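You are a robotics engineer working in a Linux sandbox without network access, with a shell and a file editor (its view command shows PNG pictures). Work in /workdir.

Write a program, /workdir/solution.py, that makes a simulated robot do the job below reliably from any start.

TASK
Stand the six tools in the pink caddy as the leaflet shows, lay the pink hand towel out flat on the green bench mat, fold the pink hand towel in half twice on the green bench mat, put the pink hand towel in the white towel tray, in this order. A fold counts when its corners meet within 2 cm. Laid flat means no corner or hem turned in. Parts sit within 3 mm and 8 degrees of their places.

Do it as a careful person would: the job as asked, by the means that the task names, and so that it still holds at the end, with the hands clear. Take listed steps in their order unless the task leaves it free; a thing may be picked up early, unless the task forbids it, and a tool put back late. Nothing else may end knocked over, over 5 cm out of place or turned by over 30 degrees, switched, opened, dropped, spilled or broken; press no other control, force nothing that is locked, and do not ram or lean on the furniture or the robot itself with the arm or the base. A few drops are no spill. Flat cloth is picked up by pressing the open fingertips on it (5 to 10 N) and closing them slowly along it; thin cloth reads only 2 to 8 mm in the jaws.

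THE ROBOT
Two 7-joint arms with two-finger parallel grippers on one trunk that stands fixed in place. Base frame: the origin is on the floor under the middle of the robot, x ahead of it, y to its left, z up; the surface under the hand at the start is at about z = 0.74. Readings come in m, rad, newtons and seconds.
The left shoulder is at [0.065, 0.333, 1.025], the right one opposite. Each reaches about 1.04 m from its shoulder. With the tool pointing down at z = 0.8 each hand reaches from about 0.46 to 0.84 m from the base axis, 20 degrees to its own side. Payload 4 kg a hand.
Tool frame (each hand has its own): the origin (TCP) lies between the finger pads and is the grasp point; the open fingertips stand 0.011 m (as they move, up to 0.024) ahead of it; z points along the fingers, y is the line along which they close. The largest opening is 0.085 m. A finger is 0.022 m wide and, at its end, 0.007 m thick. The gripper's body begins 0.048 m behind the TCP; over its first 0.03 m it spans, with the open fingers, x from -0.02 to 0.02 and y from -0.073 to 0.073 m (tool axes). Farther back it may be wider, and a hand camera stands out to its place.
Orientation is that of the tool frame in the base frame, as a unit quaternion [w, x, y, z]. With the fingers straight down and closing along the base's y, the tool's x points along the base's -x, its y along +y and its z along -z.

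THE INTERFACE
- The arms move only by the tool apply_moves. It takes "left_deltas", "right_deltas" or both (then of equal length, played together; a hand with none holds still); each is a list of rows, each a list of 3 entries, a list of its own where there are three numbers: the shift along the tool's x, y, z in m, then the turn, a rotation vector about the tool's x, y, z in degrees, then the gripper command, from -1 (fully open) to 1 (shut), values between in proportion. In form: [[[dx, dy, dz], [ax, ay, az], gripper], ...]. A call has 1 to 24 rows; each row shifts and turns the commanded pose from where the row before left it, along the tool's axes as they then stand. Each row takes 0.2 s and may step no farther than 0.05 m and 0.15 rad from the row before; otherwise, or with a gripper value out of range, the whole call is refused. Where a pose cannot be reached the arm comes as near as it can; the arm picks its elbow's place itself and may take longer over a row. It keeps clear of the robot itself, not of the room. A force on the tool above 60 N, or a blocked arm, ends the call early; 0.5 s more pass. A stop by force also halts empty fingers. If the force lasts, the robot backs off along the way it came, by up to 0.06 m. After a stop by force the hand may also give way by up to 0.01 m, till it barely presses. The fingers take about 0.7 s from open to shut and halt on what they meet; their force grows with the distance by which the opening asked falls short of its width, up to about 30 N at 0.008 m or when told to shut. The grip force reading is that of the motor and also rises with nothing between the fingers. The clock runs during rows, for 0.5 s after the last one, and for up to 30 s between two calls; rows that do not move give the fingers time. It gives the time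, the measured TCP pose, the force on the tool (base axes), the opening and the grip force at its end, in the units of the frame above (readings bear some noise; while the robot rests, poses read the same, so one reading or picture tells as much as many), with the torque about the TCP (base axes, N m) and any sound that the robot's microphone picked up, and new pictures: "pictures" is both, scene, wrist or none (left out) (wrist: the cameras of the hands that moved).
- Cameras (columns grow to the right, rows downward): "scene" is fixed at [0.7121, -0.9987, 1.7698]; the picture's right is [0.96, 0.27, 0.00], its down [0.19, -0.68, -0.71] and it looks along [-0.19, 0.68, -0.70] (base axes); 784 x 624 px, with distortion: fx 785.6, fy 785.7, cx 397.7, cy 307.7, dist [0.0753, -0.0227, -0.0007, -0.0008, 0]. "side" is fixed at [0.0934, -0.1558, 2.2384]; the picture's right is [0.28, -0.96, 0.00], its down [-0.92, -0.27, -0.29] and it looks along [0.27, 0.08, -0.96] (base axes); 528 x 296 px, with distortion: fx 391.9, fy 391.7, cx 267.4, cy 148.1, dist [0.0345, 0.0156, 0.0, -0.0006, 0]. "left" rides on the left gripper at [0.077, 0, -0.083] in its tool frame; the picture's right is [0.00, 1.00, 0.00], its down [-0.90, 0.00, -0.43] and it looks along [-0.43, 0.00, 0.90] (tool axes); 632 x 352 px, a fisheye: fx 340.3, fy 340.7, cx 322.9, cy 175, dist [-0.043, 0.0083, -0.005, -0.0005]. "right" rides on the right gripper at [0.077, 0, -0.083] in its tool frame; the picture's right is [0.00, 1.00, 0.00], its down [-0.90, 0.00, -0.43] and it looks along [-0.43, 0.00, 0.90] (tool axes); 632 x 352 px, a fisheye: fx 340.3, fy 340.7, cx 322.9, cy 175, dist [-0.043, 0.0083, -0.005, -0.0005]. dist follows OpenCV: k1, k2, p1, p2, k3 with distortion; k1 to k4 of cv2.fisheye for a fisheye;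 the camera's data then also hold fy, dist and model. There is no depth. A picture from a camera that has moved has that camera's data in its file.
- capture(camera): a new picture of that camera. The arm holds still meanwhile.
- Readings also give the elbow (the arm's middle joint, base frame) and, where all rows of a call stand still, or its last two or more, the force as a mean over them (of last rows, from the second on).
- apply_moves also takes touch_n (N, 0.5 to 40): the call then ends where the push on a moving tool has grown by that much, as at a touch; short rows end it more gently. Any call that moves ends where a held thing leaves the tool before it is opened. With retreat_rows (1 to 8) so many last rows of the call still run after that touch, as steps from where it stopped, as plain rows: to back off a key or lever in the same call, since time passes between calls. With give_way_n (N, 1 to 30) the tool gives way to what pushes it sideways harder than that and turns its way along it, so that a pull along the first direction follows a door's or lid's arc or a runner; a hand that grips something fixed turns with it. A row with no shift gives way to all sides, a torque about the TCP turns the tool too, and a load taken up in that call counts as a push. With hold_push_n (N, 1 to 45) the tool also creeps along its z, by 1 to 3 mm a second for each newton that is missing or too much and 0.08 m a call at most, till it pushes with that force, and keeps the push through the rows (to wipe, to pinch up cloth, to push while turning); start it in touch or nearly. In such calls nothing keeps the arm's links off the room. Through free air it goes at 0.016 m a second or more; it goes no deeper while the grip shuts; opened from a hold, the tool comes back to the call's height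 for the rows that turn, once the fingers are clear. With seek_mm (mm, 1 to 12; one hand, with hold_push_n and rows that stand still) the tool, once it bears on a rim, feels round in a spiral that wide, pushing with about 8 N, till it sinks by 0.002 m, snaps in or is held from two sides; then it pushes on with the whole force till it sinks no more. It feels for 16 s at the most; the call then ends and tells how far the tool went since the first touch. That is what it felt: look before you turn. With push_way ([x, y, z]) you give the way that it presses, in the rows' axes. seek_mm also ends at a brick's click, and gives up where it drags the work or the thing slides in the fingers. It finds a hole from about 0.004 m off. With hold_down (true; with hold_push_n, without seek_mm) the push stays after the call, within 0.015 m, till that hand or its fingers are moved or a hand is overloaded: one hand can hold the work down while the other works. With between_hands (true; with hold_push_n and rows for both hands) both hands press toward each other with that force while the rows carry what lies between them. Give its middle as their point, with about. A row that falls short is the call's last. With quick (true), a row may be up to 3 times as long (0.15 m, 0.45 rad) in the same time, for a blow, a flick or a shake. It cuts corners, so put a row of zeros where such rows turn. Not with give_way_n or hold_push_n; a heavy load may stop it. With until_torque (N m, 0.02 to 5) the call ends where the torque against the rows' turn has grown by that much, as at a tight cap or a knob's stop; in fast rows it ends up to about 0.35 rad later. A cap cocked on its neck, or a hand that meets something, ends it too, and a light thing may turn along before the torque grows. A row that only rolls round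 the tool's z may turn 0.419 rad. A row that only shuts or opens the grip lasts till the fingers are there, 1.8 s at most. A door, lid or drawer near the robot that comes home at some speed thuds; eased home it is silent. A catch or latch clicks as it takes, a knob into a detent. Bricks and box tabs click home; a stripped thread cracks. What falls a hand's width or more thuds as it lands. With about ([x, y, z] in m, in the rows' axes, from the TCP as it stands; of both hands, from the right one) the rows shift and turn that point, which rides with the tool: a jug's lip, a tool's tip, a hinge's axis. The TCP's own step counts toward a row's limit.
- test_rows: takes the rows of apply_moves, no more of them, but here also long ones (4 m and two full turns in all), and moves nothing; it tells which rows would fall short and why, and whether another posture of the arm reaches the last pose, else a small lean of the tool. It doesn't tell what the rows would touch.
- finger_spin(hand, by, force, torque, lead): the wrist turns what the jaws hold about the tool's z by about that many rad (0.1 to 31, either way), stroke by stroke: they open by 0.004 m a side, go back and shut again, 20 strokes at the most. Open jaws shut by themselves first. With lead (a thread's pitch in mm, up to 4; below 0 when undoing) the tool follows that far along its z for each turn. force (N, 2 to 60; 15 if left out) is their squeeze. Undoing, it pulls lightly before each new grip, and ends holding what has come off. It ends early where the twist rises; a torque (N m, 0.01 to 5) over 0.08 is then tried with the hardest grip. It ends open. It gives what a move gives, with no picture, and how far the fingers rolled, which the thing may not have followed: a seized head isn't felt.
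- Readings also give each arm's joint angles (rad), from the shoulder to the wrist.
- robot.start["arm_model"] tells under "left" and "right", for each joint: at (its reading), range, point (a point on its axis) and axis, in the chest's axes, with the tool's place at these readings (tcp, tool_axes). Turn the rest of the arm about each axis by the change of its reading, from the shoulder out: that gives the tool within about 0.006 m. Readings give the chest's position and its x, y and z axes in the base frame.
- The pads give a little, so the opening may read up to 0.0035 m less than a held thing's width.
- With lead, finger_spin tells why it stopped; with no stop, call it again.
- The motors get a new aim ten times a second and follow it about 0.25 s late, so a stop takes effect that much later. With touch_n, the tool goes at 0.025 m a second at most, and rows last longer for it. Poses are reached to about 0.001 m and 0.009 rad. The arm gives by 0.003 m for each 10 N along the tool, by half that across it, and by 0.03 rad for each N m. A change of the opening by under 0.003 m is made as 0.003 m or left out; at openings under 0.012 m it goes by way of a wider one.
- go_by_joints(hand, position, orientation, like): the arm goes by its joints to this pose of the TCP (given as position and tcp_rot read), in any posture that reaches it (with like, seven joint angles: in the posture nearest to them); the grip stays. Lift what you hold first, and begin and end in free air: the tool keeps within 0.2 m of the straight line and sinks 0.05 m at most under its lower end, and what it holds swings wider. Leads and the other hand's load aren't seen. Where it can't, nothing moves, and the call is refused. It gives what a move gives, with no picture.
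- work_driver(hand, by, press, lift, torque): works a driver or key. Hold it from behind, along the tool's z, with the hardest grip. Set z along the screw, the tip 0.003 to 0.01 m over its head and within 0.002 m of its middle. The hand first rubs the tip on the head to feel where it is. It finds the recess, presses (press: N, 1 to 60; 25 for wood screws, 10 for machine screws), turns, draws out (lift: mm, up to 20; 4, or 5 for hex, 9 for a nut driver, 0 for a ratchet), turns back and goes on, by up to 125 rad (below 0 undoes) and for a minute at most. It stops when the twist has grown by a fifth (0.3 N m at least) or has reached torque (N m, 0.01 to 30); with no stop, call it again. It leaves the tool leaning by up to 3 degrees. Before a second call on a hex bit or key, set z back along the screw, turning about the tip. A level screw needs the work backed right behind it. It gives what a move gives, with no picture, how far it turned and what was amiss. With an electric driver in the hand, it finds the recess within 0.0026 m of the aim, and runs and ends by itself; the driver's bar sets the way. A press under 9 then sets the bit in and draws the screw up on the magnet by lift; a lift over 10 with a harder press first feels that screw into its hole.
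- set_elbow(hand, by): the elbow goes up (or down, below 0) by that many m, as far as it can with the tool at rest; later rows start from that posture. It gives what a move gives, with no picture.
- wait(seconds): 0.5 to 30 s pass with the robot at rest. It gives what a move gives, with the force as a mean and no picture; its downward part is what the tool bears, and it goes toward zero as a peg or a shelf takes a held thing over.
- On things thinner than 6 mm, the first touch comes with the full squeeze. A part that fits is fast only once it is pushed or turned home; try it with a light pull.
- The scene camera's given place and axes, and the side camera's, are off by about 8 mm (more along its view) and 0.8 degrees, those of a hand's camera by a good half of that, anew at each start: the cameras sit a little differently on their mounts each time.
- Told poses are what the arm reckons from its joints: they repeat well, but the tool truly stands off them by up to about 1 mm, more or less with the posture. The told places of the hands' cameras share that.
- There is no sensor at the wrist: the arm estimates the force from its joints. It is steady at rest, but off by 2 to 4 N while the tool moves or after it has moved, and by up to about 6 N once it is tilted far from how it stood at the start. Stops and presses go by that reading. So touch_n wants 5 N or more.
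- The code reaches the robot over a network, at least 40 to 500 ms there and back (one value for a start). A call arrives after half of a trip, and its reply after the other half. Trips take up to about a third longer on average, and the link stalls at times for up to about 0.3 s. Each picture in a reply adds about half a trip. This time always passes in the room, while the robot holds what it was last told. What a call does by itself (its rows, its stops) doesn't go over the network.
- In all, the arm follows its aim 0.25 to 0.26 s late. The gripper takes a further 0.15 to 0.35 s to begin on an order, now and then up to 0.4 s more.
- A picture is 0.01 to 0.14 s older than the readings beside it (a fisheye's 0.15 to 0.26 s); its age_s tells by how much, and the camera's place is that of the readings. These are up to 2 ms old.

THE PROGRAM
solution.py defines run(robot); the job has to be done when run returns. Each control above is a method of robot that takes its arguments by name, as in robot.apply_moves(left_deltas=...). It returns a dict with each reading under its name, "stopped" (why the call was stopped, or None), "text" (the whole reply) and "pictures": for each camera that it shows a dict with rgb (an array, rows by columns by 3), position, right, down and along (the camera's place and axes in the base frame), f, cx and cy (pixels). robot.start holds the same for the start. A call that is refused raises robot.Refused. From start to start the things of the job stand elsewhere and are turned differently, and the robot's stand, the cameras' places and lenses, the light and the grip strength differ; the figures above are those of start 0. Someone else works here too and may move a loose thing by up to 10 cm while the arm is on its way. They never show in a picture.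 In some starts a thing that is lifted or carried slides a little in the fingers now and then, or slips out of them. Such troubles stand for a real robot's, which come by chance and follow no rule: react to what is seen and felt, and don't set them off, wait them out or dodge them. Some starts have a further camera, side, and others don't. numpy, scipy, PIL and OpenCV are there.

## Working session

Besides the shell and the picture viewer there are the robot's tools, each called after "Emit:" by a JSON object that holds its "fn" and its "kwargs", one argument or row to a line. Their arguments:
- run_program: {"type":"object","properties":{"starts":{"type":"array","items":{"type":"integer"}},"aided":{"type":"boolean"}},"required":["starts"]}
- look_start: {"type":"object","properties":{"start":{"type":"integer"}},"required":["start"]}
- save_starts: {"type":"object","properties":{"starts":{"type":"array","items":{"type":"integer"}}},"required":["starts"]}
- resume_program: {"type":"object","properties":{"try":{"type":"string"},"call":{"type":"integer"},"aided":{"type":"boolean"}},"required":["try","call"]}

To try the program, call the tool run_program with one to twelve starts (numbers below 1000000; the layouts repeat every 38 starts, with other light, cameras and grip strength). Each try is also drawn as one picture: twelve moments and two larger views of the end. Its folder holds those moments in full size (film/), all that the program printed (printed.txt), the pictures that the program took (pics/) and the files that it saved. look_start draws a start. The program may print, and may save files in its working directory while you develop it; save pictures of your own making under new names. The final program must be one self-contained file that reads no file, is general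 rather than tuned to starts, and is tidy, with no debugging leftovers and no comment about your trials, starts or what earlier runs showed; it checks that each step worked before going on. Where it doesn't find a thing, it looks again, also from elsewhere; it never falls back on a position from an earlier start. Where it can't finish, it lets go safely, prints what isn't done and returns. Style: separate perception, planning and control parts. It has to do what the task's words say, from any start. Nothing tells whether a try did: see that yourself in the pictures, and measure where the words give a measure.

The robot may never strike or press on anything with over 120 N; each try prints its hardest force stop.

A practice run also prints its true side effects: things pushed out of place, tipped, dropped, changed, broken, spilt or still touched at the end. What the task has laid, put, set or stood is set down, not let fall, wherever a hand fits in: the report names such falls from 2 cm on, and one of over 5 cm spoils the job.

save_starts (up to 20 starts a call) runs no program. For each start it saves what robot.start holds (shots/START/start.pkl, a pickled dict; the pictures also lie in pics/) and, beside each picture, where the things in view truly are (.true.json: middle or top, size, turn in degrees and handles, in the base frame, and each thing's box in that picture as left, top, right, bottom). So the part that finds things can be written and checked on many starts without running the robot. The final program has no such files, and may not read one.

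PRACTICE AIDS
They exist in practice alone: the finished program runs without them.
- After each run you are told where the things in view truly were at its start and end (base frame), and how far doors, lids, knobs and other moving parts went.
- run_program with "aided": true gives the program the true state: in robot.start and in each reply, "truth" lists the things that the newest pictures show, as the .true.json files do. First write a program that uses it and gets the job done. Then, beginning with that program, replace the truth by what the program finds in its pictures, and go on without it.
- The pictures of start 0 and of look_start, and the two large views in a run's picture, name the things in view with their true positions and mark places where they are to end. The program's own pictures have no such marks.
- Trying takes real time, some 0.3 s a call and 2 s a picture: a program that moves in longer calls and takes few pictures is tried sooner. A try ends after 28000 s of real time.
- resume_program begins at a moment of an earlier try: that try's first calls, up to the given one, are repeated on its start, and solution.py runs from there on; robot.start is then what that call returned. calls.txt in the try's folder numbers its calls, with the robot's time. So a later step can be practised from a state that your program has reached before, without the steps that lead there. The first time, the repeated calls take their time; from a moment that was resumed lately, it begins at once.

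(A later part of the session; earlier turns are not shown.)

```bash
cd /workdir && wc -l src/* && cat src/e_rig.py
```

```text
   120 src/a_core.py
   265 src/b_model.py
     1 src/b_model0.py
   103 src/c_cam.py
   195 src/c_find.py
   173 src/c_fit.py
   205 src/c_towel.py
   513 src/d_cloth.py
    99 src/d_kin.py
   271 src/d_plan.py
   193 src/e_rig.py
   284 src/e_tools.py
   336 src/e_towel.py
    17 src/f_run.py
  2775 total


# ======================================================================================
# Control
# ======================================================================================


def finger_steps(first, last, count):
    """Even openings from the first to the last. None is a narrow one: a halt there leaves the grip weak."""
    steps = np.linspace(first, last, count)
    return np.where(steps < 0.012, min(first, last), steps)


class Rig:
    """The robot's readings, moves and cameras."""

    def __init__(self, robot):
        self.robot, self.readings = robot, robot.start
        self.arms = {hand: ArmModel(robot.start, hand) for hand in HANDS}
        self.opening = {hand: self.width(hand) if self.width(hand) > 0.03 else 0.0 for hand in HANDS}
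        self.aims = {hand: self.pose(hand) for hand in HANDS}
        self.mount_errors, self.greys = {}, {}

    def pose(self, hand):
        w, x, y, z = self.readings[f"{hand}_tcp_rot"]
        return Pose(self.readings[f"{hand}_position"], Rotation.from_quat([x, y, z, w]).as_matrix())

    def joints(self, hand):
        return np.array(self.readings[f"{hand}_joint angles"])

    def width(self, hand):
        return self.readings[f"{hand}_gripper_width"]

    def grips(self, hand, force=4):
        return self.readings[f"{hand}_finger_force"] > force and self.width(hand) > 0.0004

    def has_slipped(self):
        """Whether the last call ended because something slid from the fingers."""
        return "left the" in (self.readings["stopped"] or "")

    def view(self, camera, picture):
        view = View(picture, self.mount_errors.get(camera), self.greys.get(camera))
        self.greys.setdefault(camera, view.grey)
        if camera in HANDS:
            fingers = gripper(self.width(camera)).solids[:6]
            view.blank_out(fingers, self.pose(camera), 3 if camera in self.mount_errors else 16)
        return view

    def look(self, camera):
        return self.view(camera, self.robot.capture(camera=camera)["pictures"][camera])

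    def call(self, control, **arguments):
        """Runs one of the robot's controls. True if it ran to its end."""
        try:
            self.readings = getattr(self.robot, control)(**arguments)
        except self.robot.Refused as refusal:
            raise Setback(f"a move was refused: {refusal}")
        for hand, aim in self.aims.items():
            if self.readings["stopped"] or aim.distance(self.pose(hand)) > 0.004:
                self.aims[hand] = self.pose(hand)
        return not self.readings["stopped"]

    def glide(self, paths, opening=None, step=0.035, rows=1, rest=0, **guards):
        """Moves the hands straight from pose to pose, the fingers going evenly to the opening.

        Each stretch takes at least so many rows; rest rows follow. True if nothing stopped it.
        """
        trail = {hand: [self.aims[hand]] for hand in paths}
        for goals in zip(*paths.values()):
            starts = [trail[hand][-1] for hand in paths]
            count = max([rows] + [steps_between(a, b, step, 0.14) for a, b in zip(starts, goals)])
            for hand, a, b in zip(paths, starts, goals):
                trail[hand] += [a.toward(b, (k + 1) / count) for k in range(count)]
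        widths = {}
        for hand, poses in trail.items():
            last = self.opening[hand] if opening is None else opening
            widths[hand] = np.r_[finger_steps(self.opening[hand], last, len(poses)), [last] * rest]
            poses += poses[-1:] * rest
        return all(self.play({hand: (trail[hand][k:k + 25], widths[hand][k + 1:k + 25]) for hand in paths}, **guards)
                   for k in range(0, len(poses) - 1, 24))

    def play(self, moves, **guards):
        """One call of apply_moves: for each hand its poses, and the openings from the second pose on."""
        rows = {}
        for hand, (poses, widths) in moves.items():
            grips = np.clip(1 - 2 * widths / FULL_OPENING, -1, 1).tolist()
            rows[f"{hand}_deltas"] = [[a.to_local(b.p).tolist(), np.degrees(a.turn_to(b)).tolist(), grip]
                                      for a, b, grip in zip(poses, poses[1:], grips)]
            self.aims[hand], self.opening[hand] = poses[-1], widths[-1]
        return self.call("apply_moves", **rows, **guards)

    def set_fingers(self, hands, opening, rows=1, rest=1, **guards):
        return self.glide({hand: [self.aims[hand]] for hand in hands}, opening, rows=rows, rest=rest, **guards)

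    def swing(self, hand, pose, posture):
        x, y, z, w = Rotation.from_matrix(pose.R).as_quat().tolist()
        self.aims[hand] = pose
        return self.call("go_by_joints", hand=hand, position=pose.p.tolist(), orientation=[w, x, y, z],
                         like=posture.tolist())


def other(hand):
    return HANDS[1 - HANDS.index(hand)]


class Bench:
    """What is known of the things on the bench, and moves that keep clear of them."""

    def __init__(self, rig):
        self.rig, self.things, self.held = rig, {}, {hand: {} for hand in HANDS}

    def around(self, hand, *ignored):
        things = {shape: pose for shape, pose in self.things.items() if shape not in ignored}
        return Surroundings(self.rig.arms[hand], things, self.rig.arms[other(hand)], self.rig.joints(other(hand)))

    def load(self, hand):
        return {gripper(max(self.rig.opening[hand], self.rig.width(hand))): ORIGIN, **self.held[hand]}

    def travel(self, hand, goal):
        """Takes the hand to a pose by way of the free air above the things."""
        rig = self.rig
        routes = plan_journey(self.around(hand), rig.pose(hand), rig.joints(hand), goal, self.load(hand))
        if routes is None:
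            raise NoWay(f"the {hand} hand has no clear way")
        for route in routes:
            if route.straight:
                arrived = rig.glide({hand: route.up + [route.over] + route.down})
            else:
                arrived = ((not route.up or rig.glide({hand: route.up})) and rig.swing(hand, route.over, route.posture)
                           and (not route.down or rig.glide({hand: route.down})))
            if not arrived:
                break
        if np.linalg.norm(rig.pose(hand).p - goal.p) > 0.01:
            raise Setback(f"the {hand} hand was stopped on its way")

    def rise(self, hand):
        way = self.around(hand).ascent(self.rig.pose(hand), self.load(hand))
        if way:
            self.rig.glide({hand: way})

    def look_at(self, hand, target, yaw, height, pitch=0.0):
        """A view of the target, or None where the hand cannot get to such a place."""
        pose = plan_look(self.around(hand), target, yaw, height, pitch)
        if pose is None:
            return None
        if not self.held[hand] and self.rig.opening[hand] < FULL_OPENING:
            self.rise(hand)
            self.rig.set_fingers([hand], FULL_OPENING, rest=0)
        try:
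            self.travel(hand, pose)
        except NoWay:
            return None
        return self.rig.look(hand)

    def look_round(self, hand, target, yaws, height):
        views = [self.look_at(hand, target, yaw, height) for yaw in yaws]
        return [view for view in views if view is not None]

    def park(self, hand):
        """Takes the hand up and to its own side."""
        side = 1 if hand == "left" else -1
        for x, y in itertools.product((-0.08, 0.0, 0.08), (0.33, 0.25)):
            pose = Pose(self.things[MAT].p + [x, side * y, 0.3], hand_axes(180, 10))
            pose = self.rig.arms[hand].within_reach(pose)
            if np.linalg.norm(self.rig.pose(hand).p - pose.p) < 0.005:
                return
            if self.rig.arms[hand].posture(pose) is not None:
                return self.travel(hand, pose)

    def search(self, hand, finder, targets, what):
        """Looks from one place after another till the finder finds its thing in the view."""
        for target, yaw in targets:
            view = self.look_at(hand, target, yaw, 0.42, 12)
            found = None if view is None else finder(view)
            if found is not None:
                return found
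        raise Setback(f"the {what} was not found")

    def find_mat(self):
        """Finds the mat, which also places the furniture, and the towel that lies on it."""
        rig = self.rig
        views = [rig.view(camera, picture) for camera, picture in rig.robot.start["pictures"].items()]
        mat = find_mat(views)
        for hand in HANDS if mat is None else ():
            rig.glide({hand: [rig.pose(hand).raised(0.06) @ Pose(np.zeros(3), rot("y", 15))]})
            views += [rig.look(hand), rig.look("scene")]
            mat = find_mat(views)
        if mat is None:
            raise Setback("the mat was not found")
        self.things[MAT] = mat
        outline = towel_outline(views, mat, BENCH_Z + 0.015)
        if outline is not None:
            self.things.update([heap_of(outline)])
```

```bash
cd /workdir && cat src/e_towel.py
```

```text
# ---------------------------------------------------------------- the towel


class TowelJob:
    """Spreads the towel, folds it twice and puts it in the tray."""

    def __init__(self, bench):
        self.bench, self.rig, self.things = bench, bench.rig, bench.things
        self.view, self.place, self.ways, self.second_way = None, None, [], None
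        self.steps_done, self.beginnings = 0, 0

    def arounds(self):
        return {hand: Surroundings(self.rig.arms[hand], self.things) for hand in HANDS}

    @property
    def top(self):
        """The height at which the towel's outline lies."""
        return BENCH_Z + (1, 2, 4)[len(self.ways)] * CLOTH

    def look(self, target=None, eye="left"):
        """The towel as it lies, seen from above."""
        if target is None:
            target = self.things[MAT].p[:2] if self.place is None else self.place[0]
        self.bench.park(other(eye))
        views = []
        for yaw, height in ((180, 0.5), (180, 0.55), (90, 0.5), (270, 0.5)):
            view = self.bench.look_at(eye, target, yaw, height, 8)
            if view is None:
                continue
            views.append(view)
            outline = towel_outline([view], self.things[MAT], self.top)
            if outline is not None:
                if seen_whole(outline, view):
                    self.view = view
                    return Sheet(outline)
                target = (outline.min(axis=0) + outline.max(axis=0)) / 2
        outline = towel_outline(views, self.things[MAT], self.top) if views else None
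        if outline is None:
            raise Setback("the towel was not found")
        self.view = views[-1]
        return Sheet(outline)

    def find_tray(self):
        """Finds the tray in the last view, or else by further looks."""
        mat = self.things[MAT]
        targets = [(mat.p + [0, -0.25, 0], yaw) for yaw in (180, 90, 270)]
        self.things[TRAY] = find_tray(self.view, mat) or self.bench.search(
            "left", lambda view: find_tray(view, mat), targets, "tray")

    def holding(self, hands):
        return [hand for hand in hands if self.rig.width(hand) > 0.0015]

    def pinch(self, poses):
        """Presses the open fingertips on the cloth and closes them along it. False if they were halted."""
        rig = self.rig
        rig.glide({hand: [pose.raised(0.014)] for hand, pose in poses.items()}, step=0.02)
        rig.glide({hand: [pose.raised(-0.002)] for hand, pose in poses.items()}, step=0.004, touch_n=10)
        rig.set_fingers(poses, None, rows=5, rest=0, hold_push_n=8)
        if not rig.set_fingers(poses, 0.0, rows=7, rest=0, hold_push_n=8):
            return False
        for _ in range(2):
            if self.shift(dict.fromkeys(poses, 0.008 * UP), step=0.004, rest=2):
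                break
        return True

    def approach(self, poses, opening, height=HOVER):
        """Brings the open hands over these poses; two of them come the last part together, each from its side."""
        bench, arms = self.bench, self.rig.arms
        self.rig.set_fingers(poses, opening, rest=0)
        bench.park(other(min(poses)))
        for hand in sorted(poses):
            bench.travel(hand, (aside if len(poses) == 2 else above)(arms[hand], poses[hand]))
        self.rig.glide({hand: [above(arms[hand], pose), pose.raised(height)] for hand, pose in poses.items()})

    def take_hold(self, holds):
        """Pinches the towel with each of the hands; one that gets nothing tries again. True if all hold it."""
        rig, opening, empty = self.rig, opening_of(holds), list(holds)
        for attempt in range(2):
            if attempt:
                rig.set_fingers(empty, opening)
            if not self.pinch({hand: holds[hand].pose for hand in empty}):
                break
            empty = [hand for hand in holds if hand not in self.holding(holds)]
            if not empty:
                return True
        rig.glide({hand: [hold.pose.raised(0.008)] for hand, hold in holds.items()}, step=0.01)
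        rig.set_fingers(holds, opening, rows=3)
        self.lift_off(holds)
        return False

    def shift(self, shifts, opening=None, **manner):
        goals = {hand: [self.rig.aims[hand].shifted(by)] for hand, by in shifts.items()}
        return self.rig.glide(goals, opening, **manner)

    def follow(self, paths, **manner):
        """Takes the hands along the paths; where cloth slides from the fingers, they go on from there."""
        rig, first = self.rig, min(paths)
        for _ in range(4):
            if rig.glide(paths, **manner) or not rig.has_slipped():
                return
            passed = np.argmin([rig.pose(first).distance(pose) for pose in paths[first]])
            paths = {hand: path[passed:] for hand, path in paths.items()}

    def strip(self, hand, lay):
        """Pulls a hand out of cloth that clings to it, while the other hand holds the towel down."""
        rig, helper = self.rig, other(hand)
        pose = plan_holding_down(self.arounds()[helper], lay)
        if pose is not None:
            rig.set_fingers([helper], PINCH_OPENING, rest=0)
            self.bench.travel(helper, pose.raised(0.03))
            rig.glide({helper: [pose.raised(-0.004)]}, step=0.004, touch_n=10)
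            rig.glide({hand: [rig.arms[hand].within_reach(rig.aims[hand].raised(0.25))]}, step=0.02)
            self.bench.rise(helper)
            self.bench.park(hand)

    def lift_off(self, hands, laid=None):
        """Takes the hands up from the cloth, and sees that none takes along what was laid; two of them then part."""
        rig = self.rig
        rig.glide({hand: [rig.arms[hand].within_reach(rig.aims[hand].raised(HOVER))] for hand in hands}, step=0.02)
        for hand in hands if laid else ():
            if clings_to_fingers(rig.look(hand), rig.pose(hand), rig.width(hand)):
                return self.strip(hand, laid)
        if len(hands) == 2:
            rig.glide({hand: [place(rig.arms[hand], rig.aims[hand]) for place in (above, aside)] for hand in hands})

    def let_go(self, holds, lay):
        """Wipes the pinched pleat out as the fingers open, or else tips it forward."""
        moves = {hand: lay.leaving(hold.end, hold.pinch.opening) for hand, hold in holds.items()}
        first, second, openings = ({hand: move[k] for hand, move in moves.items()} for k in range(3))
        if lay.wipes:
            self.shift(dict.fromkeys(holds, -0.012 * UP), step=0.004, touch_n=7)
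            self.shift(first, max(openings.values()), rows=8, rest=1, hold_push_n=6)
            self.shift(second, step=0.006, hold_push_n=6)
        else:
            self.rig.set_fingers(holds, max(openings.values()), rows=2, rest=2)
            self.shift(first, step=0.008)
            self.shift(second, step=0.008)
            if isinstance(lay, Stowing):
                self.rig.set_fingers(holds, FULL_OPENING, rest=3)
        self.lift_off(holds, lay if lay.wipes else None)

    def carry(self, holds, lay):
        """Pinches the towel, lifts it, draws it taut and lays it. Gives the thickness that each hand held."""
        rig = self.rig
        self.approach(poses_of(holds), opening_of(holds))
        if not self.take_hold(holds):
            return {}
        widths = {hand: rig.width(hand) for hand in holds}
        points = [hold.pose.to_world(UP * fingertip_reach(0.0)) for hold in holds.values()]
        span = min(np.linalg.norm(points[0] - points[-1]), lay.span)
        self.follow({hand: hold.lifting(lay, span) for hand, hold in holds.items()}, step=0.025, rest=1)
        if lay.span > span + 0.002 and len(self.holding(holds)) == 2:
            if rig.glide({hand: hold.laying(lay, lay.span)[:1] for hand, hold in holds.items()}, step=0.004, touch_n=5):
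                span = lay.span
            else:
                tips = [rig.pose(hand).to_world(UP * fingertip_reach(0.0)) for hand in HANDS]
                span = np.linalg.norm(tips[0] - tips[1]) - 0.006
        self.follow({hand: hold.laying(lay, span) for hand, hold in holds.items()}, step=0.025)
        self.let_go(holds, lay)
        return widths

    def corner_offset(self, hand, corner, way, lay, side, height):
        """How far from its expected place the hand's camera shows a corner at the end that faces the way."""
        return corner_offset(self.rig.look(hand), corner, direction(way), side * direction(lay.way + 90),
                             lay.fold.inset, BENCH_Z + height)

    def turn_over(self, holds, lay):
        """Pinches an edge, carries it over and brushes its hem open; each hand aims by its own camera.

        False if the edge was not where it had been, or could not be gripped.
        """
        rig = self.rig
        self.approach(poses_of(holds), opening_of(holds), 0.105)
        for hand, hold in holds.items():
            side, fold = hold.pinch.side, lay.fold
            corner = hold.pinch.point - fold.hem * direction(lay.way) + side * fold.inset * direction(lay.way + 90)
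            offset = self.corner_offset(hand, corner, lay.way + 180, lay, side, fold.thickness)
            if offset is None:
                self.lift_off(holds)
                return False
            hold.pose, lay.starts[side] = hold.pose.shifted(at_height(offset, 0.0)), lay.starts[side] + offset
        if not self.take_hold(holds):
            return False
        self.follow({hand: hold.laying(lay, lay.span)[:5] for hand, hold in holds.items()}, step=0.018, rest=1)
        for hand, hold in holds.items():
            side = hold.pinch.side
            offset = self.corner_offset(hand, lay.goals[side], lay.way, lay, side, lay.fold.layers * CLOTH)
            if offset is not None:
                lay.goals[side] = lay.goals[side] + offset
        self.follow({hand: hold.laying(lay, lay.span)[5:] for hand, hold in holds.items()}, step=0.018)
        self.let_go(holds, lay)
        return True

    def calibrate(self):
        """Finds how the right hand's camera sits, from views of the mat from three sides."""
        self.bench.park("left")
        views = self.bench.look_round("right", self.things[MAT].p + [-0.07, -0.05, 0], (0, -90, 180), 0.3)
        if len(views) > 1:
            self.rig.mount_errors["right"] = calibrate(views, self.things, [MAT])[0]

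    def lies_flat(self, sheet, wavy):
        return (sheet.is_flat(wavy) and off_footprint(MAT, self.things[MAT], sheet.outline).max() < 0.012
                and not has_flap(self.view, sheet, self.top))

    def spread(self, sheet, anew=False):
        """Takes the towel by one edge after the other till it lies flat on the mat; anew, at least once.

        Where it is folded, only its top layer is taken. Where a carry has changed nothing, one hand lifts
        the corner that was the thinner in the grip.
        """
        idle, facing, self.steps_done = 0, heading(sum(map(direction, self.ways))) if self.ways else 0.0, 0
        for carries in range(14):
            if (carries or not anew) and self.lies_flat(sheet, wavy=carries > 2):
                self.ways, self.steps_done = [], 1
                return sheet
            wish = (self.arounds(), sheet.outline, self.place, facing, 2 ** len(self.ways))
            plan = len(self.ways) < 2 and idle < 1 and plan_spreading(*wish) or plan_drawing_out(*wish)
            if plan is None:
                raise Setback("the towel cannot be gripped where it lies")
            (holds, lay), self.ways = plan, []
            widths = self.carry(holds, lay)
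            before, sheet = sheet, self.look()
            unchanged = len(widths) == 2 and abs(sheet.share - before.share) < 0.04
            idle = idle + (0.26 if sheet.share > 0.94 else 1.0) if unchanged else 0
            facing = lay.way + (45 * holds[min(widths, key=widths.get)].pinch.side if idle >= 1 else 180)
        raise Setback("the towel does not lie flat")

    def fold_once(self, sheet):
        """Folds the flat towel. Gives it as it then lies."""
        for fold in FIRST_FOLDS[:1] + FIRST_FOLDS:
            plan = plan_folding(self.arounds(), sheet, fold)
            if plan is None:
                raise Setback("the towel cannot be folded where it lies")
            (holds, lay), self.second_way = plan
            if self.turn_over(holds, lay):
                self.ways = [lay.way]
                return self.look()
            sheet = self.spread(self.look())
        raise Setback("the towel's hem could not be gripped")

    def fold_again(self, sheet):
        """Folds the once folded towel. Gives it as it then lies."""
        plans = (plan_second_fold(self.arounds(), sheet, self.ways[0], self.second_way + turn) for turn in (0, 180))
        plan = next(filter(None, plans), None)
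        if plan is None:
            raise Setback("the towel cannot be folded a second time where it lies")
        if not self.turn_over(*plan):
            raise Setback("the folded towel's edge could not be gripped")
        self.ways.append(plan[1].way)
        return self.look()

    def corners_meet(self, sheet):
        """Whether the folds are good; a doubtful measure passes only once the towel has been folded anew twice."""
        if not self.ways or not sheet.is_folded(len(self.ways)):
            return False
        limit = FOLD_TOLERANCE - (0.0035 if self.beginnings < 3 else 0.0)
        return len(self.ways) == 1 or corner_spread(self.view, sheet, *self.ways[::-1], self.top) < limit

    def slide(self, hand, path):
        """Presses the open fingertips on the folded towel and moves it along the path."""
        rig = self.rig
        self.approach({hand: path[0]}, FULL_OPENING)
        rig.glide({hand: [path[0].raised(0.022)]}, step=0.02)
        rig.glide({hand: [path[0].raised(-0.004)]}, step=0.004, touch_n=8)
        sunk = path[0].p[2] - rig.aims[hand].p[2]
        self.follow({hand: [pose.raised(-sunk) for pose in path[1:]]}, step=0.012, hold_push_n=6)
        turn = rig.pose(hand).yaw - path[0].yaw
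        self.ways = [way + turn for way in self.ways]
        self.lift_off([hand])

    def stow(self, sheet, lined_up):
        """Slides the folded towel before the tray or, once it is lined up, draws it in. Gives it as it then lies."""
        tray = self.things[TRAY]
        plan = plan_stowing(self.arounds(), sheet, self.ways[1], tray) if lined_up else None
        if plan:
            self.carry(*plan)
            return self.look(tray.p[:2], "right" if tray.p[1] < -0.15 else "left")
        slide = plan_lining_up(self.arounds(), sheet, *self.ways, tray, self.place[0])
        if slide is None:
            raise Setback("the folded towel cannot be brought to the tray")
        self.slide(*slide)
        return self.look((slide[1][-1].p[:2] + tray.p[:2]) / 2)

    def advance(self, sheet, anew):
        """Does the step that the towel's state calls for. Gives the towel as it then lies."""
        if anew or not self.corners_meet(sheet) or has_flap(self.view, sheet, self.top):
            self.beginnings += 1
            if self.beginnings > 4:
                raise GivenUp("the towel's corners do not come together")
            return self.fold_once(self.spread(sheet, anew))
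        if len(self.ways) == 1:
            return self.fold_again(sheet)
        lined_up, self.steps_done = self.steps_done == 2, 2
        return self.stow(sheet, lined_up)

    def is_stowed(self, sheet):
        if len(self.ways) < 2:
            return False
        self.find_tray()
        return off_footprint(TRAY, self.things[TRAY], sheet.outline).max() < 0 and self.corners_meet(sheet)

    def put_back(self):
        """Lowers what is still pinched to the bench and lets go of it."""
        rig = self.rig
        hands = [hand for hand in HANDS if rig.grips(hand)]
        if hands:
            self.shift({hand: (BENCH_Z + 0.035 - rig.pose(hand).p[2]) * UP for hand in hands}, step=0.01, touch_n=8)
            rig.set_fingers(hands, PINCH_OPENING, rows=3)
            self.lift_off(hands)

    def undone(self):
        return ["laying the towel out flat", "folding it twice", "putting it in the tray"][self.steps_done:]

    def run(self):
        """Goes step by step. A step that fails is tried twice more, and then the towel is spread anew."""
        for shape in [shape for shape in self.things if shape.name == "towel"]:
            del self.things[shape]
        self.calibrate()
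        sheet, failures = self.look(), 0
        self.things[MAT] = find_mat([self.view]) or self.things[MAT]
        self.find_tray()
        self.place = plan_spread_place(self.things)
        for _ in range(24):
            try:
                sheet, failures = self.advance(sheet or self.look(), failures > 2), 0
                if self.is_stowed(sheet):
                    self.steps_done = 3
                    return
            except GivenUp:
                raise
            except Setback:
                sheet, failures = None, failures + 1
                self.put_back()
        raise Setback("the towel did not get into the tray")
```

```bash
cd /workdir && diff -r src_bak_070 src
```

```text
diff -r src_bak_070/c_towel.py src/c_towel.py
55a56,62
> def clings_to_fingers(view, hand, opening):
>     """Whether the hand's own camera shows cloth on the pad of an open finger."""
>     pads = [[[x, side * (opening / 2 + 0.003), fingertip_reach(opening) - back] for side in (-1, 1)]
>             for x in np.linspace(-0.006, 0.006, 4) for back in np.linspace(0.005, 0.03, 10)]
>     return sample(colour_match(view.image_tones, "towel"), view.project(hand.to_world(pads))).mean(axis=0).max() > 0.15
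> 
> 
diff -r src_bak_070/d_cloth.py src/d_cloth.py
8c8
< FARTHEST_HANG, HANDY_REACH, FIRST_SKEW = 0.21, 0.5, 2.5
---
> FARTHEST_HANG, HANDY_REACH, FIRST_SKEW = 0.21, 0.5, 2.4
115,116c115,116
< FIRST_FOLDS = (Fold(1, CLOTH, 0.026, 0.008, 0.022, 4, 0.021, 0.009, 0.021, ((0.015, 0.004), (0.015, 0.015))),
<                Fold(1, CLOTH, 0.04, 0.014, 0.024, 4, 0.024, 0.013, 0.026, ((0.026, 0.005), (0.015, 0.015))))
---
> FIRST_FOLDS = (Fold(1, CLOTH, 0.026, 0.008, 0.022, 4, 0.021, 0.006, 0.021, ((0.015, 0.004), (0.015, 0.015))),
>                Fold(1, CLOTH, 0.04, 0.014, 0.024, 4, 0.024, 0.01, 0.026, ((0.026, 0.005), (0.015, 0.015))))
404a405,411
> 
> 
> def plan_holding_down(around, lay):
>     """A pose in which a hand's open fingertips stand on the middle of the cloth just laid; or None."""
>     point = at_height(lay.end - 0.2 * direction(lay.way), BENCH_Z + CLOTH)
>     poses = (by_fingertips(point, hand_axes(yaw, 0), PINCH_OPENING) for yaw in (180, 90, 270, 0))
>     return next((pose for pose in poses if has_room(around, pose, PINCH_OPENING) and at_ease(around.arm, pose)), None)
diff -r src_bak_070/e_rig.py src/e_rig.py
7a8,13
> def finger_steps(first, last, count):
>     """Even openings from the first to the last. None is a narrow one: a halt there leaves the grip weak."""
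>     steps = np.linspace(first, last, count)
>     return np.where(steps < 0.012, min(first, last), steps)
> 
> 
28,29c34,35
<     def grips(self, hand):
<         return self.readings[f"{hand}_finger_force"] > 4 and self.width(hand) > 0.0004
---
>     def grips(self, hand, force=4):
>         return self.readings[f"{hand}_finger_force"] > force and self.width(hand) > 0.0004
71c77
<             widths[hand] = np.r_[np.linspace(self.opening[hand], last, len(poses)), [last] * rest]
---
>             widths[hand] = np.r_[finger_steps(self.opening[hand], last, len(poses)), [last] * rest]
diff -r src_bak_070/e_tools.py src/e_tools.py
122c122
<         if not max(0.0005, width * (1 - tool.give) - 0.0037) < rig.width(hand) < width + 0.0015:
---
>         if not (rig.grips(hand, 8) and width * (1 - tool.give) - 0.0037 < rig.width(hand) < width + 0.0015):
diff -r src_bak_070/e_towel.py src/e_towel.py
61c61
<         if not rig.set_fingers(poses, 0.0, rows=5, rest=0, hold_push_n=8):
---
>         if not rig.set_fingers(poses, 0.0, rows=7, rest=0, hold_push_n=8):
106,107c106,119
<     def lift_off(self, hands):
<         """Takes the hands up from the cloth; two of them then part."""
---
>     def strip(self, hand, lay):
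>         """Pulls a hand out of cloth that clings to it, while the other hand holds the towel down."""
>         rig, helper = self.rig, other(hand)
>         pose = plan_holding_down(self.arounds()[helper], lay)
>         if pose is not None:
>             rig.set_fingers([helper], PINCH_OPENING, rest=0)
>             self.bench.travel(helper, pose.raised(0.03))
>             rig.glide({helper: [pose.raised(-0.004)]}, step=0.004, touch_n=10)
>             rig.glide({hand: [rig.arms[hand].within_reach(rig.aims[hand].raised(0.25))]}, step=0.02)
>             self.bench.rise(helper)
>             self.bench.park(hand)
> 
>     def lift_off(self, hands, laid=None):
>         """Takes the hands up from the cloth, and sees that none takes along what was laid; two of them then part."""
109a122,124
>         for hand in hands if laid else ():
>             if clings_to_fingers(rig.look(hand), rig.pose(hand), rig.width(hand)):
>                 return self.strip(hand, laid)
127c142
<         self.lift_off(holds)
---
>         self.lift_off(holds, lay if lay.wipes else None)
```

```bash
cd /workdir && cat src/e_tools.py src/f_run.py
```

```text
# ---------------------------------------------------------------- filling the caddy


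class CaddyJob:
    """Stands the tools in the caddy, with the left hand."""

    hand = "left"

    def __init__(self, bench):
        self.bench, self.rig, self.things = bench, bench.rig, bench.things
        self.seated, self.grip_width, self.opening, self.picked_at = [], 0.0, 0.0, None

    # Finding the things

    def places_to_look(self):
        places = [(0, 0.33, 180), (-0.1, 0.33, 90), (0.1, 0.33, 150),
                  (-0.1, 0.1, 180), (0, 0.48, 90), (0.05, -0.1, 180)]
        return [(self.things[MAT].p + [x, y, 0], yaw) for x, y, yaw in places]

    def find_holders(self):
        """Looks from one place after another till the caddy and the board have each been seen whole."""
        missing, places, yaws = [CADDY, BOARD], self.places_to_look(), [90, 180, 135, 45]
        while missing and places:
            view = self.bench.look_at(self.hand, *places.pop(0), 0.42, 12)
            for shape in list(missing) if view else []:
                pose = find_holder(shape, [view], without(self.things, *TOOLS) | {MAT: self.things[MAT]})
                if pose is None:
                    continue
                self.things[shape] = pose
                if shows_both_ends(view, shape, pose) or not yaws:
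                    missing.remove(shape)
                else:
                    places.insert(0, (pose.p, yaws.pop(0)))
        if missing:
            raise Setback(f"the {missing[0].name} was not found")
        self.things.update({tool: socket(tool, CADDY, self.things[CADDY]) for tool in self.seated})

    def calibrate(self):
        """Finds how the hand's camera sits, from views of the caddy from three sides."""
        for height in (0.25, 0.29):
            views = self.bench.look_round(self.hand, self.things[CADDY].p, (180, 100, 20), height)
            error, poses, fit = calibrate(views, self.things, [CADDY, MAT])
            if len(views) > 1 and fit.share > 0.5:
                self.rig.mount_errors[self.hand] = error
                self.things.update(poses)
                return
            self.find_holders()
        raise Setback("the hand's camera could not be set against the caddy")

    def find_tools(self):
        """Finds the board and all tools that are not yet in the caddy."""
        missing = [tool for tool in TOOLS if tool not in self.seated]
        for tool in missing:
            self.things.pop(tool, None)
        middles = [self.things[BOARD].p, self.things[CADDY].p] + [place for place, _ in self.places_to_look()[:4]]
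        for k, middle in enumerate(middles):
            views = self.bench.look_round(self.hand, middle, (20, 100, 180)[::1 if k % 2 == 0 else -1], 0.33)
            if k == 0:
                board = find_holder(BOARD, views, self.things)
                self.things[BOARD] = self.things[BOARD] if board is None else board
            for tool in list(missing):
                pose = find_tool(tool, views, self.things)
                if pose is not None:
                    self.things[tool] = pose
                    missing.remove(tool)
            if not missing:
                return
        raise GivenUp(f"the {missing[0].name} was not found")

    def scene(self):
        """The things on the bench and the one in the hand."""
        hand = self.rig.pose(self.hand)
        return self.things | {tool: hand @ held for tool, held in self.bench.held[self.hand].items()}

    def is_in(self, holder, tool):
        return tool in self.things and stands_in(tool, self.things[tool], holder, self.things)

    def holder_is_there(self, holder, view, refine=True):
        """Checks that the caddy or the board has not been moved; refines its place and that of the tools in it."""
        pose, fit = track(holder, self.things[holder], [view], self.scene(), leeway=(0.002, 0.002, 0.02))
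        if refine and fit.expected >= 60 and fit.share > 0.4:
            self.things.update({tool: socket(tool, holder, pose) for tool in TOOLS if self.is_in(holder, tool)})
            self.things[holder] = pose
        return fit.expected < 30 or fit.share > (0.25 if refine else 0.08)

    def tool_is_there(self, tool, view, refine=True):
        """Checks that a tool has not been moved, and refines its place."""
        holder = next((holder for holder in (BOARD, CADDY) if self.is_in(holder, tool)), None)
        if refine and holder and not self.holder_is_there(holder, view):
            return False
        pose, fit = track(tool, self.things[tool], [view], self.scene(), leeway=(0.002, 0.002, 0.02))
        plain = fit.expected >= 30 and fit.share > 0.4
        if plain and refine and not holder:
            self.things[tool] = pose
        clarity = seen_at(tool, self.things[tool], view, self.scene())
        return clarity is None or clarity > 0.55 or (plain and np.linalg.norm(pose.p - self.things[tool].p) < 0.004)

    # Handling one tool

    def pick(self, tool, grip):
        bench, rig, hand = self.bench, self.rig, self.hand
        goal, width, self.opening = grip.on(tool, self.things[tool]), grip.width(tool), grip.opening(tool)
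        view = bench.look_at(hand, self.things[tool].to_world(UP * tool.height / 2), wrap(goal.yaw + 180), 0.27)
        loose = [shape for shape in TOOLS if shape not in self.seated]
        if view and not (self.holder_is_there(BOARD, view, refine=False)
                         and all(self.tool_is_there(shape, view, refine=shape is tool) for shape in loose)):
            raise Setback("something has been moved")
        goal = grip.on(tool, self.things[tool])
        top = self.things[tool].to_world(tool.wireframe)[:, 2].max()
        above = top + 0.012 - lowest({gripper(self.opening): ORIGIN}, goal)
        rig.set_fingers([hand], self.opening, rest=0)
        bench.travel(hand, rig.arms[hand].within_reach(goal.raised(above)))
        if not self.tool_is_there(tool, rig.look(hand)):
            raise Setback(f"the {tool.name} has been moved")
        goal = grip.on(tool, self.things[tool])
        rig.glide({hand: [rig.arms[hand].within_reach(goal.raised(above)), goal]}, step=0.005, touch_n=9)
        if rig.pose(hand).p[2] - goal.p[2] > 0.003:
            raise Setback(f"the fingers met something above the {tool.name}")
        rig.set_fingers([hand], max(0.0, width - 0.01), rows=5, rest=2)
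        if not (rig.grips(hand, 8) and width * (1 - tool.give) - 0.0037 < rig.width(hand) < width + 0.0015):
            rig.set_fingers([hand], self.opening)
            bench.rise(hand)
            raise Setback(f"the {tool.name} is not rightly between the pads")
        self.picked_at, self.grip_width = self.things.pop(tool), rig.width(hand)
        centring = goal.R[:, 1] * (goal.R[:, 1] @ (rig.pose(hand).p - goal.p))
        bench.held[hand][tool] = Pose(rig.pose(hand).p, goal.R).inverse() @ self.picked_at.shifted(centring)
        rig.glide({hand: [rig.pose(hand).raised(0.03)]}, step=0.012)

    def look_at_load(self, tool, pushed):
        """Looks how the tool sits in the hand. Gives the view, and whether it showed the tool."""
        rig, hand, load = self.rig, self.hand, self.bench.held[self.hand]
        if rig.width(hand) < self.grip_width - 0.002:
            raise Setback(f"the {tool.name} has slipped out")
        view = rig.look(hand)
        held = find_held(tool, load[tool], rig.pose(hand), view, without(self.things), pushed)
        load[tool] = held or load[tool]
        return view, held is not None

    def release(self, tool):
        bench, rig, hand = self.bench, self.rig, self.hand
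        self.things[tool] = rig.pose(hand) @ bench.held[hand].pop(tool)
        rig.set_fingers([hand], self.opening, rows=3)
        bench.rise(hand)

    def hand_pose(self, tool, pose):
        """Where the hand has to be for the held tool to have this pose."""
        return pose @ self.bench.held[self.hand][tool].inverse()

    def feel_in(self, tool, seat, holder):
        """Lowers the tool to its seat in a socket, feeling round where it meets the rim. True once it is down."""
        rig, hand, depth = self.rig, self.hand, BENCH_Z + holder.height - seat.p[2]

        def height():
            return self.scene()[tool].p[2] - seat.p[2]

        way_down = [self.hand_pose(tool, seat.raised(z)) for z in (depth + 0.005, -0.002)]
        rig.glide({hand: way_down}, step=0.004, touch_n=8)
        if height() < 0.008:
            return True
        down = (rig.pose(hand).R.T @ -UP).tolist()
        rig.set_fingers([hand], None, rows=4, rest=0, hold_push_n=10, seek_mm=4, push_way=down)
        if 0.003 < height() < depth - 0.003:
            rig.glide({hand: [rig.pose(hand).raised(-height() - 0.002)]}, step=0.004, touch_n=12)
        if height() > 0.012:
            return False
        shown = self.look_at_load(tool, pushed=True)[1]
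        return shown and height() < 0.012 and self.scene()[tool].R[2, 2] > math.cos(math.radians(6))

    def lift_out(self, tool, holder):
        """Raises the held tool clear of the caddy or the board."""
        rise = BENCH_Z + holder.height + 0.012 - self.scene()[tool].p[2]
        self.rig.glide({self.hand: [self.rig.pose(self.hand).raised(max(rise, 0.005))]}, step=0.01)

    def seat(self, tool, turn):
        """Stands the held tool in its socket in the caddy."""
        bench, hand = self.bench, self.hand

        def seat():
            return seat_in_caddy(tool, self.things[CADDY], turn)

        for attempt in range(4):
            over = self.hand_pose(tool, seat().raised(SOCKET_DEPTH))
            bench.travel(hand, bench.around(hand).ascent(over, bench.load(hand))[-1])
            if not self.holder_is_there(CADDY, self.look_at_load(tool, attempt > 0)[0]):
                self.find_holders()
                continue
            bench.travel(hand, self.hand_pose(tool, seat().raised(SOCKET_DEPTH + 0.012)))
            if self.holder_is_there(CADDY, self.look_at_load(tool, attempt > 0)[0]):
                if self.feel_in(tool, seat(), CADDY):
                    return self.release(tool)
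                self.lift_out(tool, CADDY)
        raise Setback(f"the {tool.name} does not go into its socket")

    def set_down(self, tool, rest):
        """Sets the held tool down on the bench, or back into the board."""
        bench, rig, hand = self.bench, self.rig, self.hand
        bench.travel(hand, self.hand_pose(tool, rest.raised(0.035)))
        if stands_in(tool, rest, BOARD, self.things):
            self.feel_in(tool, rest, BOARD)
        else:
            rig.glide({hand: [self.hand_pose(tool, rest.raised(-0.003))]}, step=0.003, touch_n=6)
        self.release(tool)

    def confirm_seated(self, tool):
        """Looks whether the tool stands in its socket."""
        self.rig.set_fingers([self.hand], FULL_OPENING, rest=2)
        self.things[tool] = socket(tool, CADDY, self.things[CADDY])
        if not self.tool_is_there(tool, self.rig.look(self.hand)):
            raise Setback(f"the {tool.name} does not stand in its socket")

    def move_on(self, tool, tried):
        """Takes the tool to its socket, or to a place from which it can go there."""
        around = self.bench.around(self.hand, tool)
        plan = plan_seating(around, tool, self.things[tool], tried) or plan_seating(around, tool, self.things[tool])
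        if plan is None:
            relay = plan_relay(around, tool, self.things[tool])
            if relay is None:
                raise Setback(f"the {tool.name} cannot be gripped where it is")
            self.pick(tool, relay[0])
            self.set_down(tool, relay[1])
        else:
            tried.append(plan)
            self.pick(tool, plan[0])
            self.seat(tool, plan[1])
            self.confirm_seated(tool)

    def stand(self, tool):
        tried, trouble = [], None
        for _ in range(7):
            try:
                if trouble or tool not in self.things:
                    self.start_afresh()
                    trouble = None
                if not self.is_in(CADDY, tool):
                    self.move_on(tool, tried)
                if self.is_in(CADDY, tool):
                    return self.seated.append(tool)
            except GivenUp:
                raise
            except Setback as setback:
                trouble = setback
        raise trouble or Setback(f"the {tool.name} did not get to its socket")

    def put_back(self):
        """Sets what is still in the hand down where it came from."""
        held = self.bench.held[self.hand]
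        if not self.rig.grips(self.hand):
            held.clear()
        for tool in list(held):
            self.set_down(tool, self.picked_at)

    def start_afresh(self):
        self.put_back()
        self.bench.rise(self.hand)
        self.find_holders()
        self.find_tools()

    def strays(self):
        """The tools that a look at the filled caddy from the side does not show in it."""
        caddy = self.things[CADDY]
        yaws = sorted((caddy.yaw + 90, caddy.yaw - 90), key=lambda yaw: abs(wrap(yaw - 150))) + [180, 90]
        view = next(filter(None, (self.bench.look_at(self.hand, caddy.p, yaw, 0.27, -10) for yaw in yaws)), None)
        if view is None or not self.holder_is_there(CADDY, view):
            return TOOLS
        return [tool for tool in TOOLS if not self.tool_is_there(tool, view, refine=False)]

    def undone(self):
        return [f"standing the {tool.name} in the caddy" for tool in TOOLS if tool not in self.seated]

    def run(self):
        self.bench.park(other(self.hand))
        self.find_holders()
        self.calibrate()
        self.find_tools()
        for tool in TOOLS:
            self.stand(tool)
        strays = self.strays()
        for tool in strays:
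            self.seated.remove(tool)
            del self.things[tool]
        for tool in strays:
            self.stand(tool)


def run(robot):
    bench = Bench(Rig(robot))
    jobs = [CaddyJob(bench), TowelJob(bench)]
    try:
        bench.find_mat()
        for job in jobs:
            job.run()
    except Setback as setback:
        print(f"Stopped, as {setback}. Not done: {'; '.join(step for job in jobs for step in job.undone())}.")
        for job in jobs:
            with contextlib.suppress(Setback):
                job.put_back()
    for hand in HANDS if MAT in bench.things else ():
        with contextlib.suppress(Setback):
            bench.park(hand)
```

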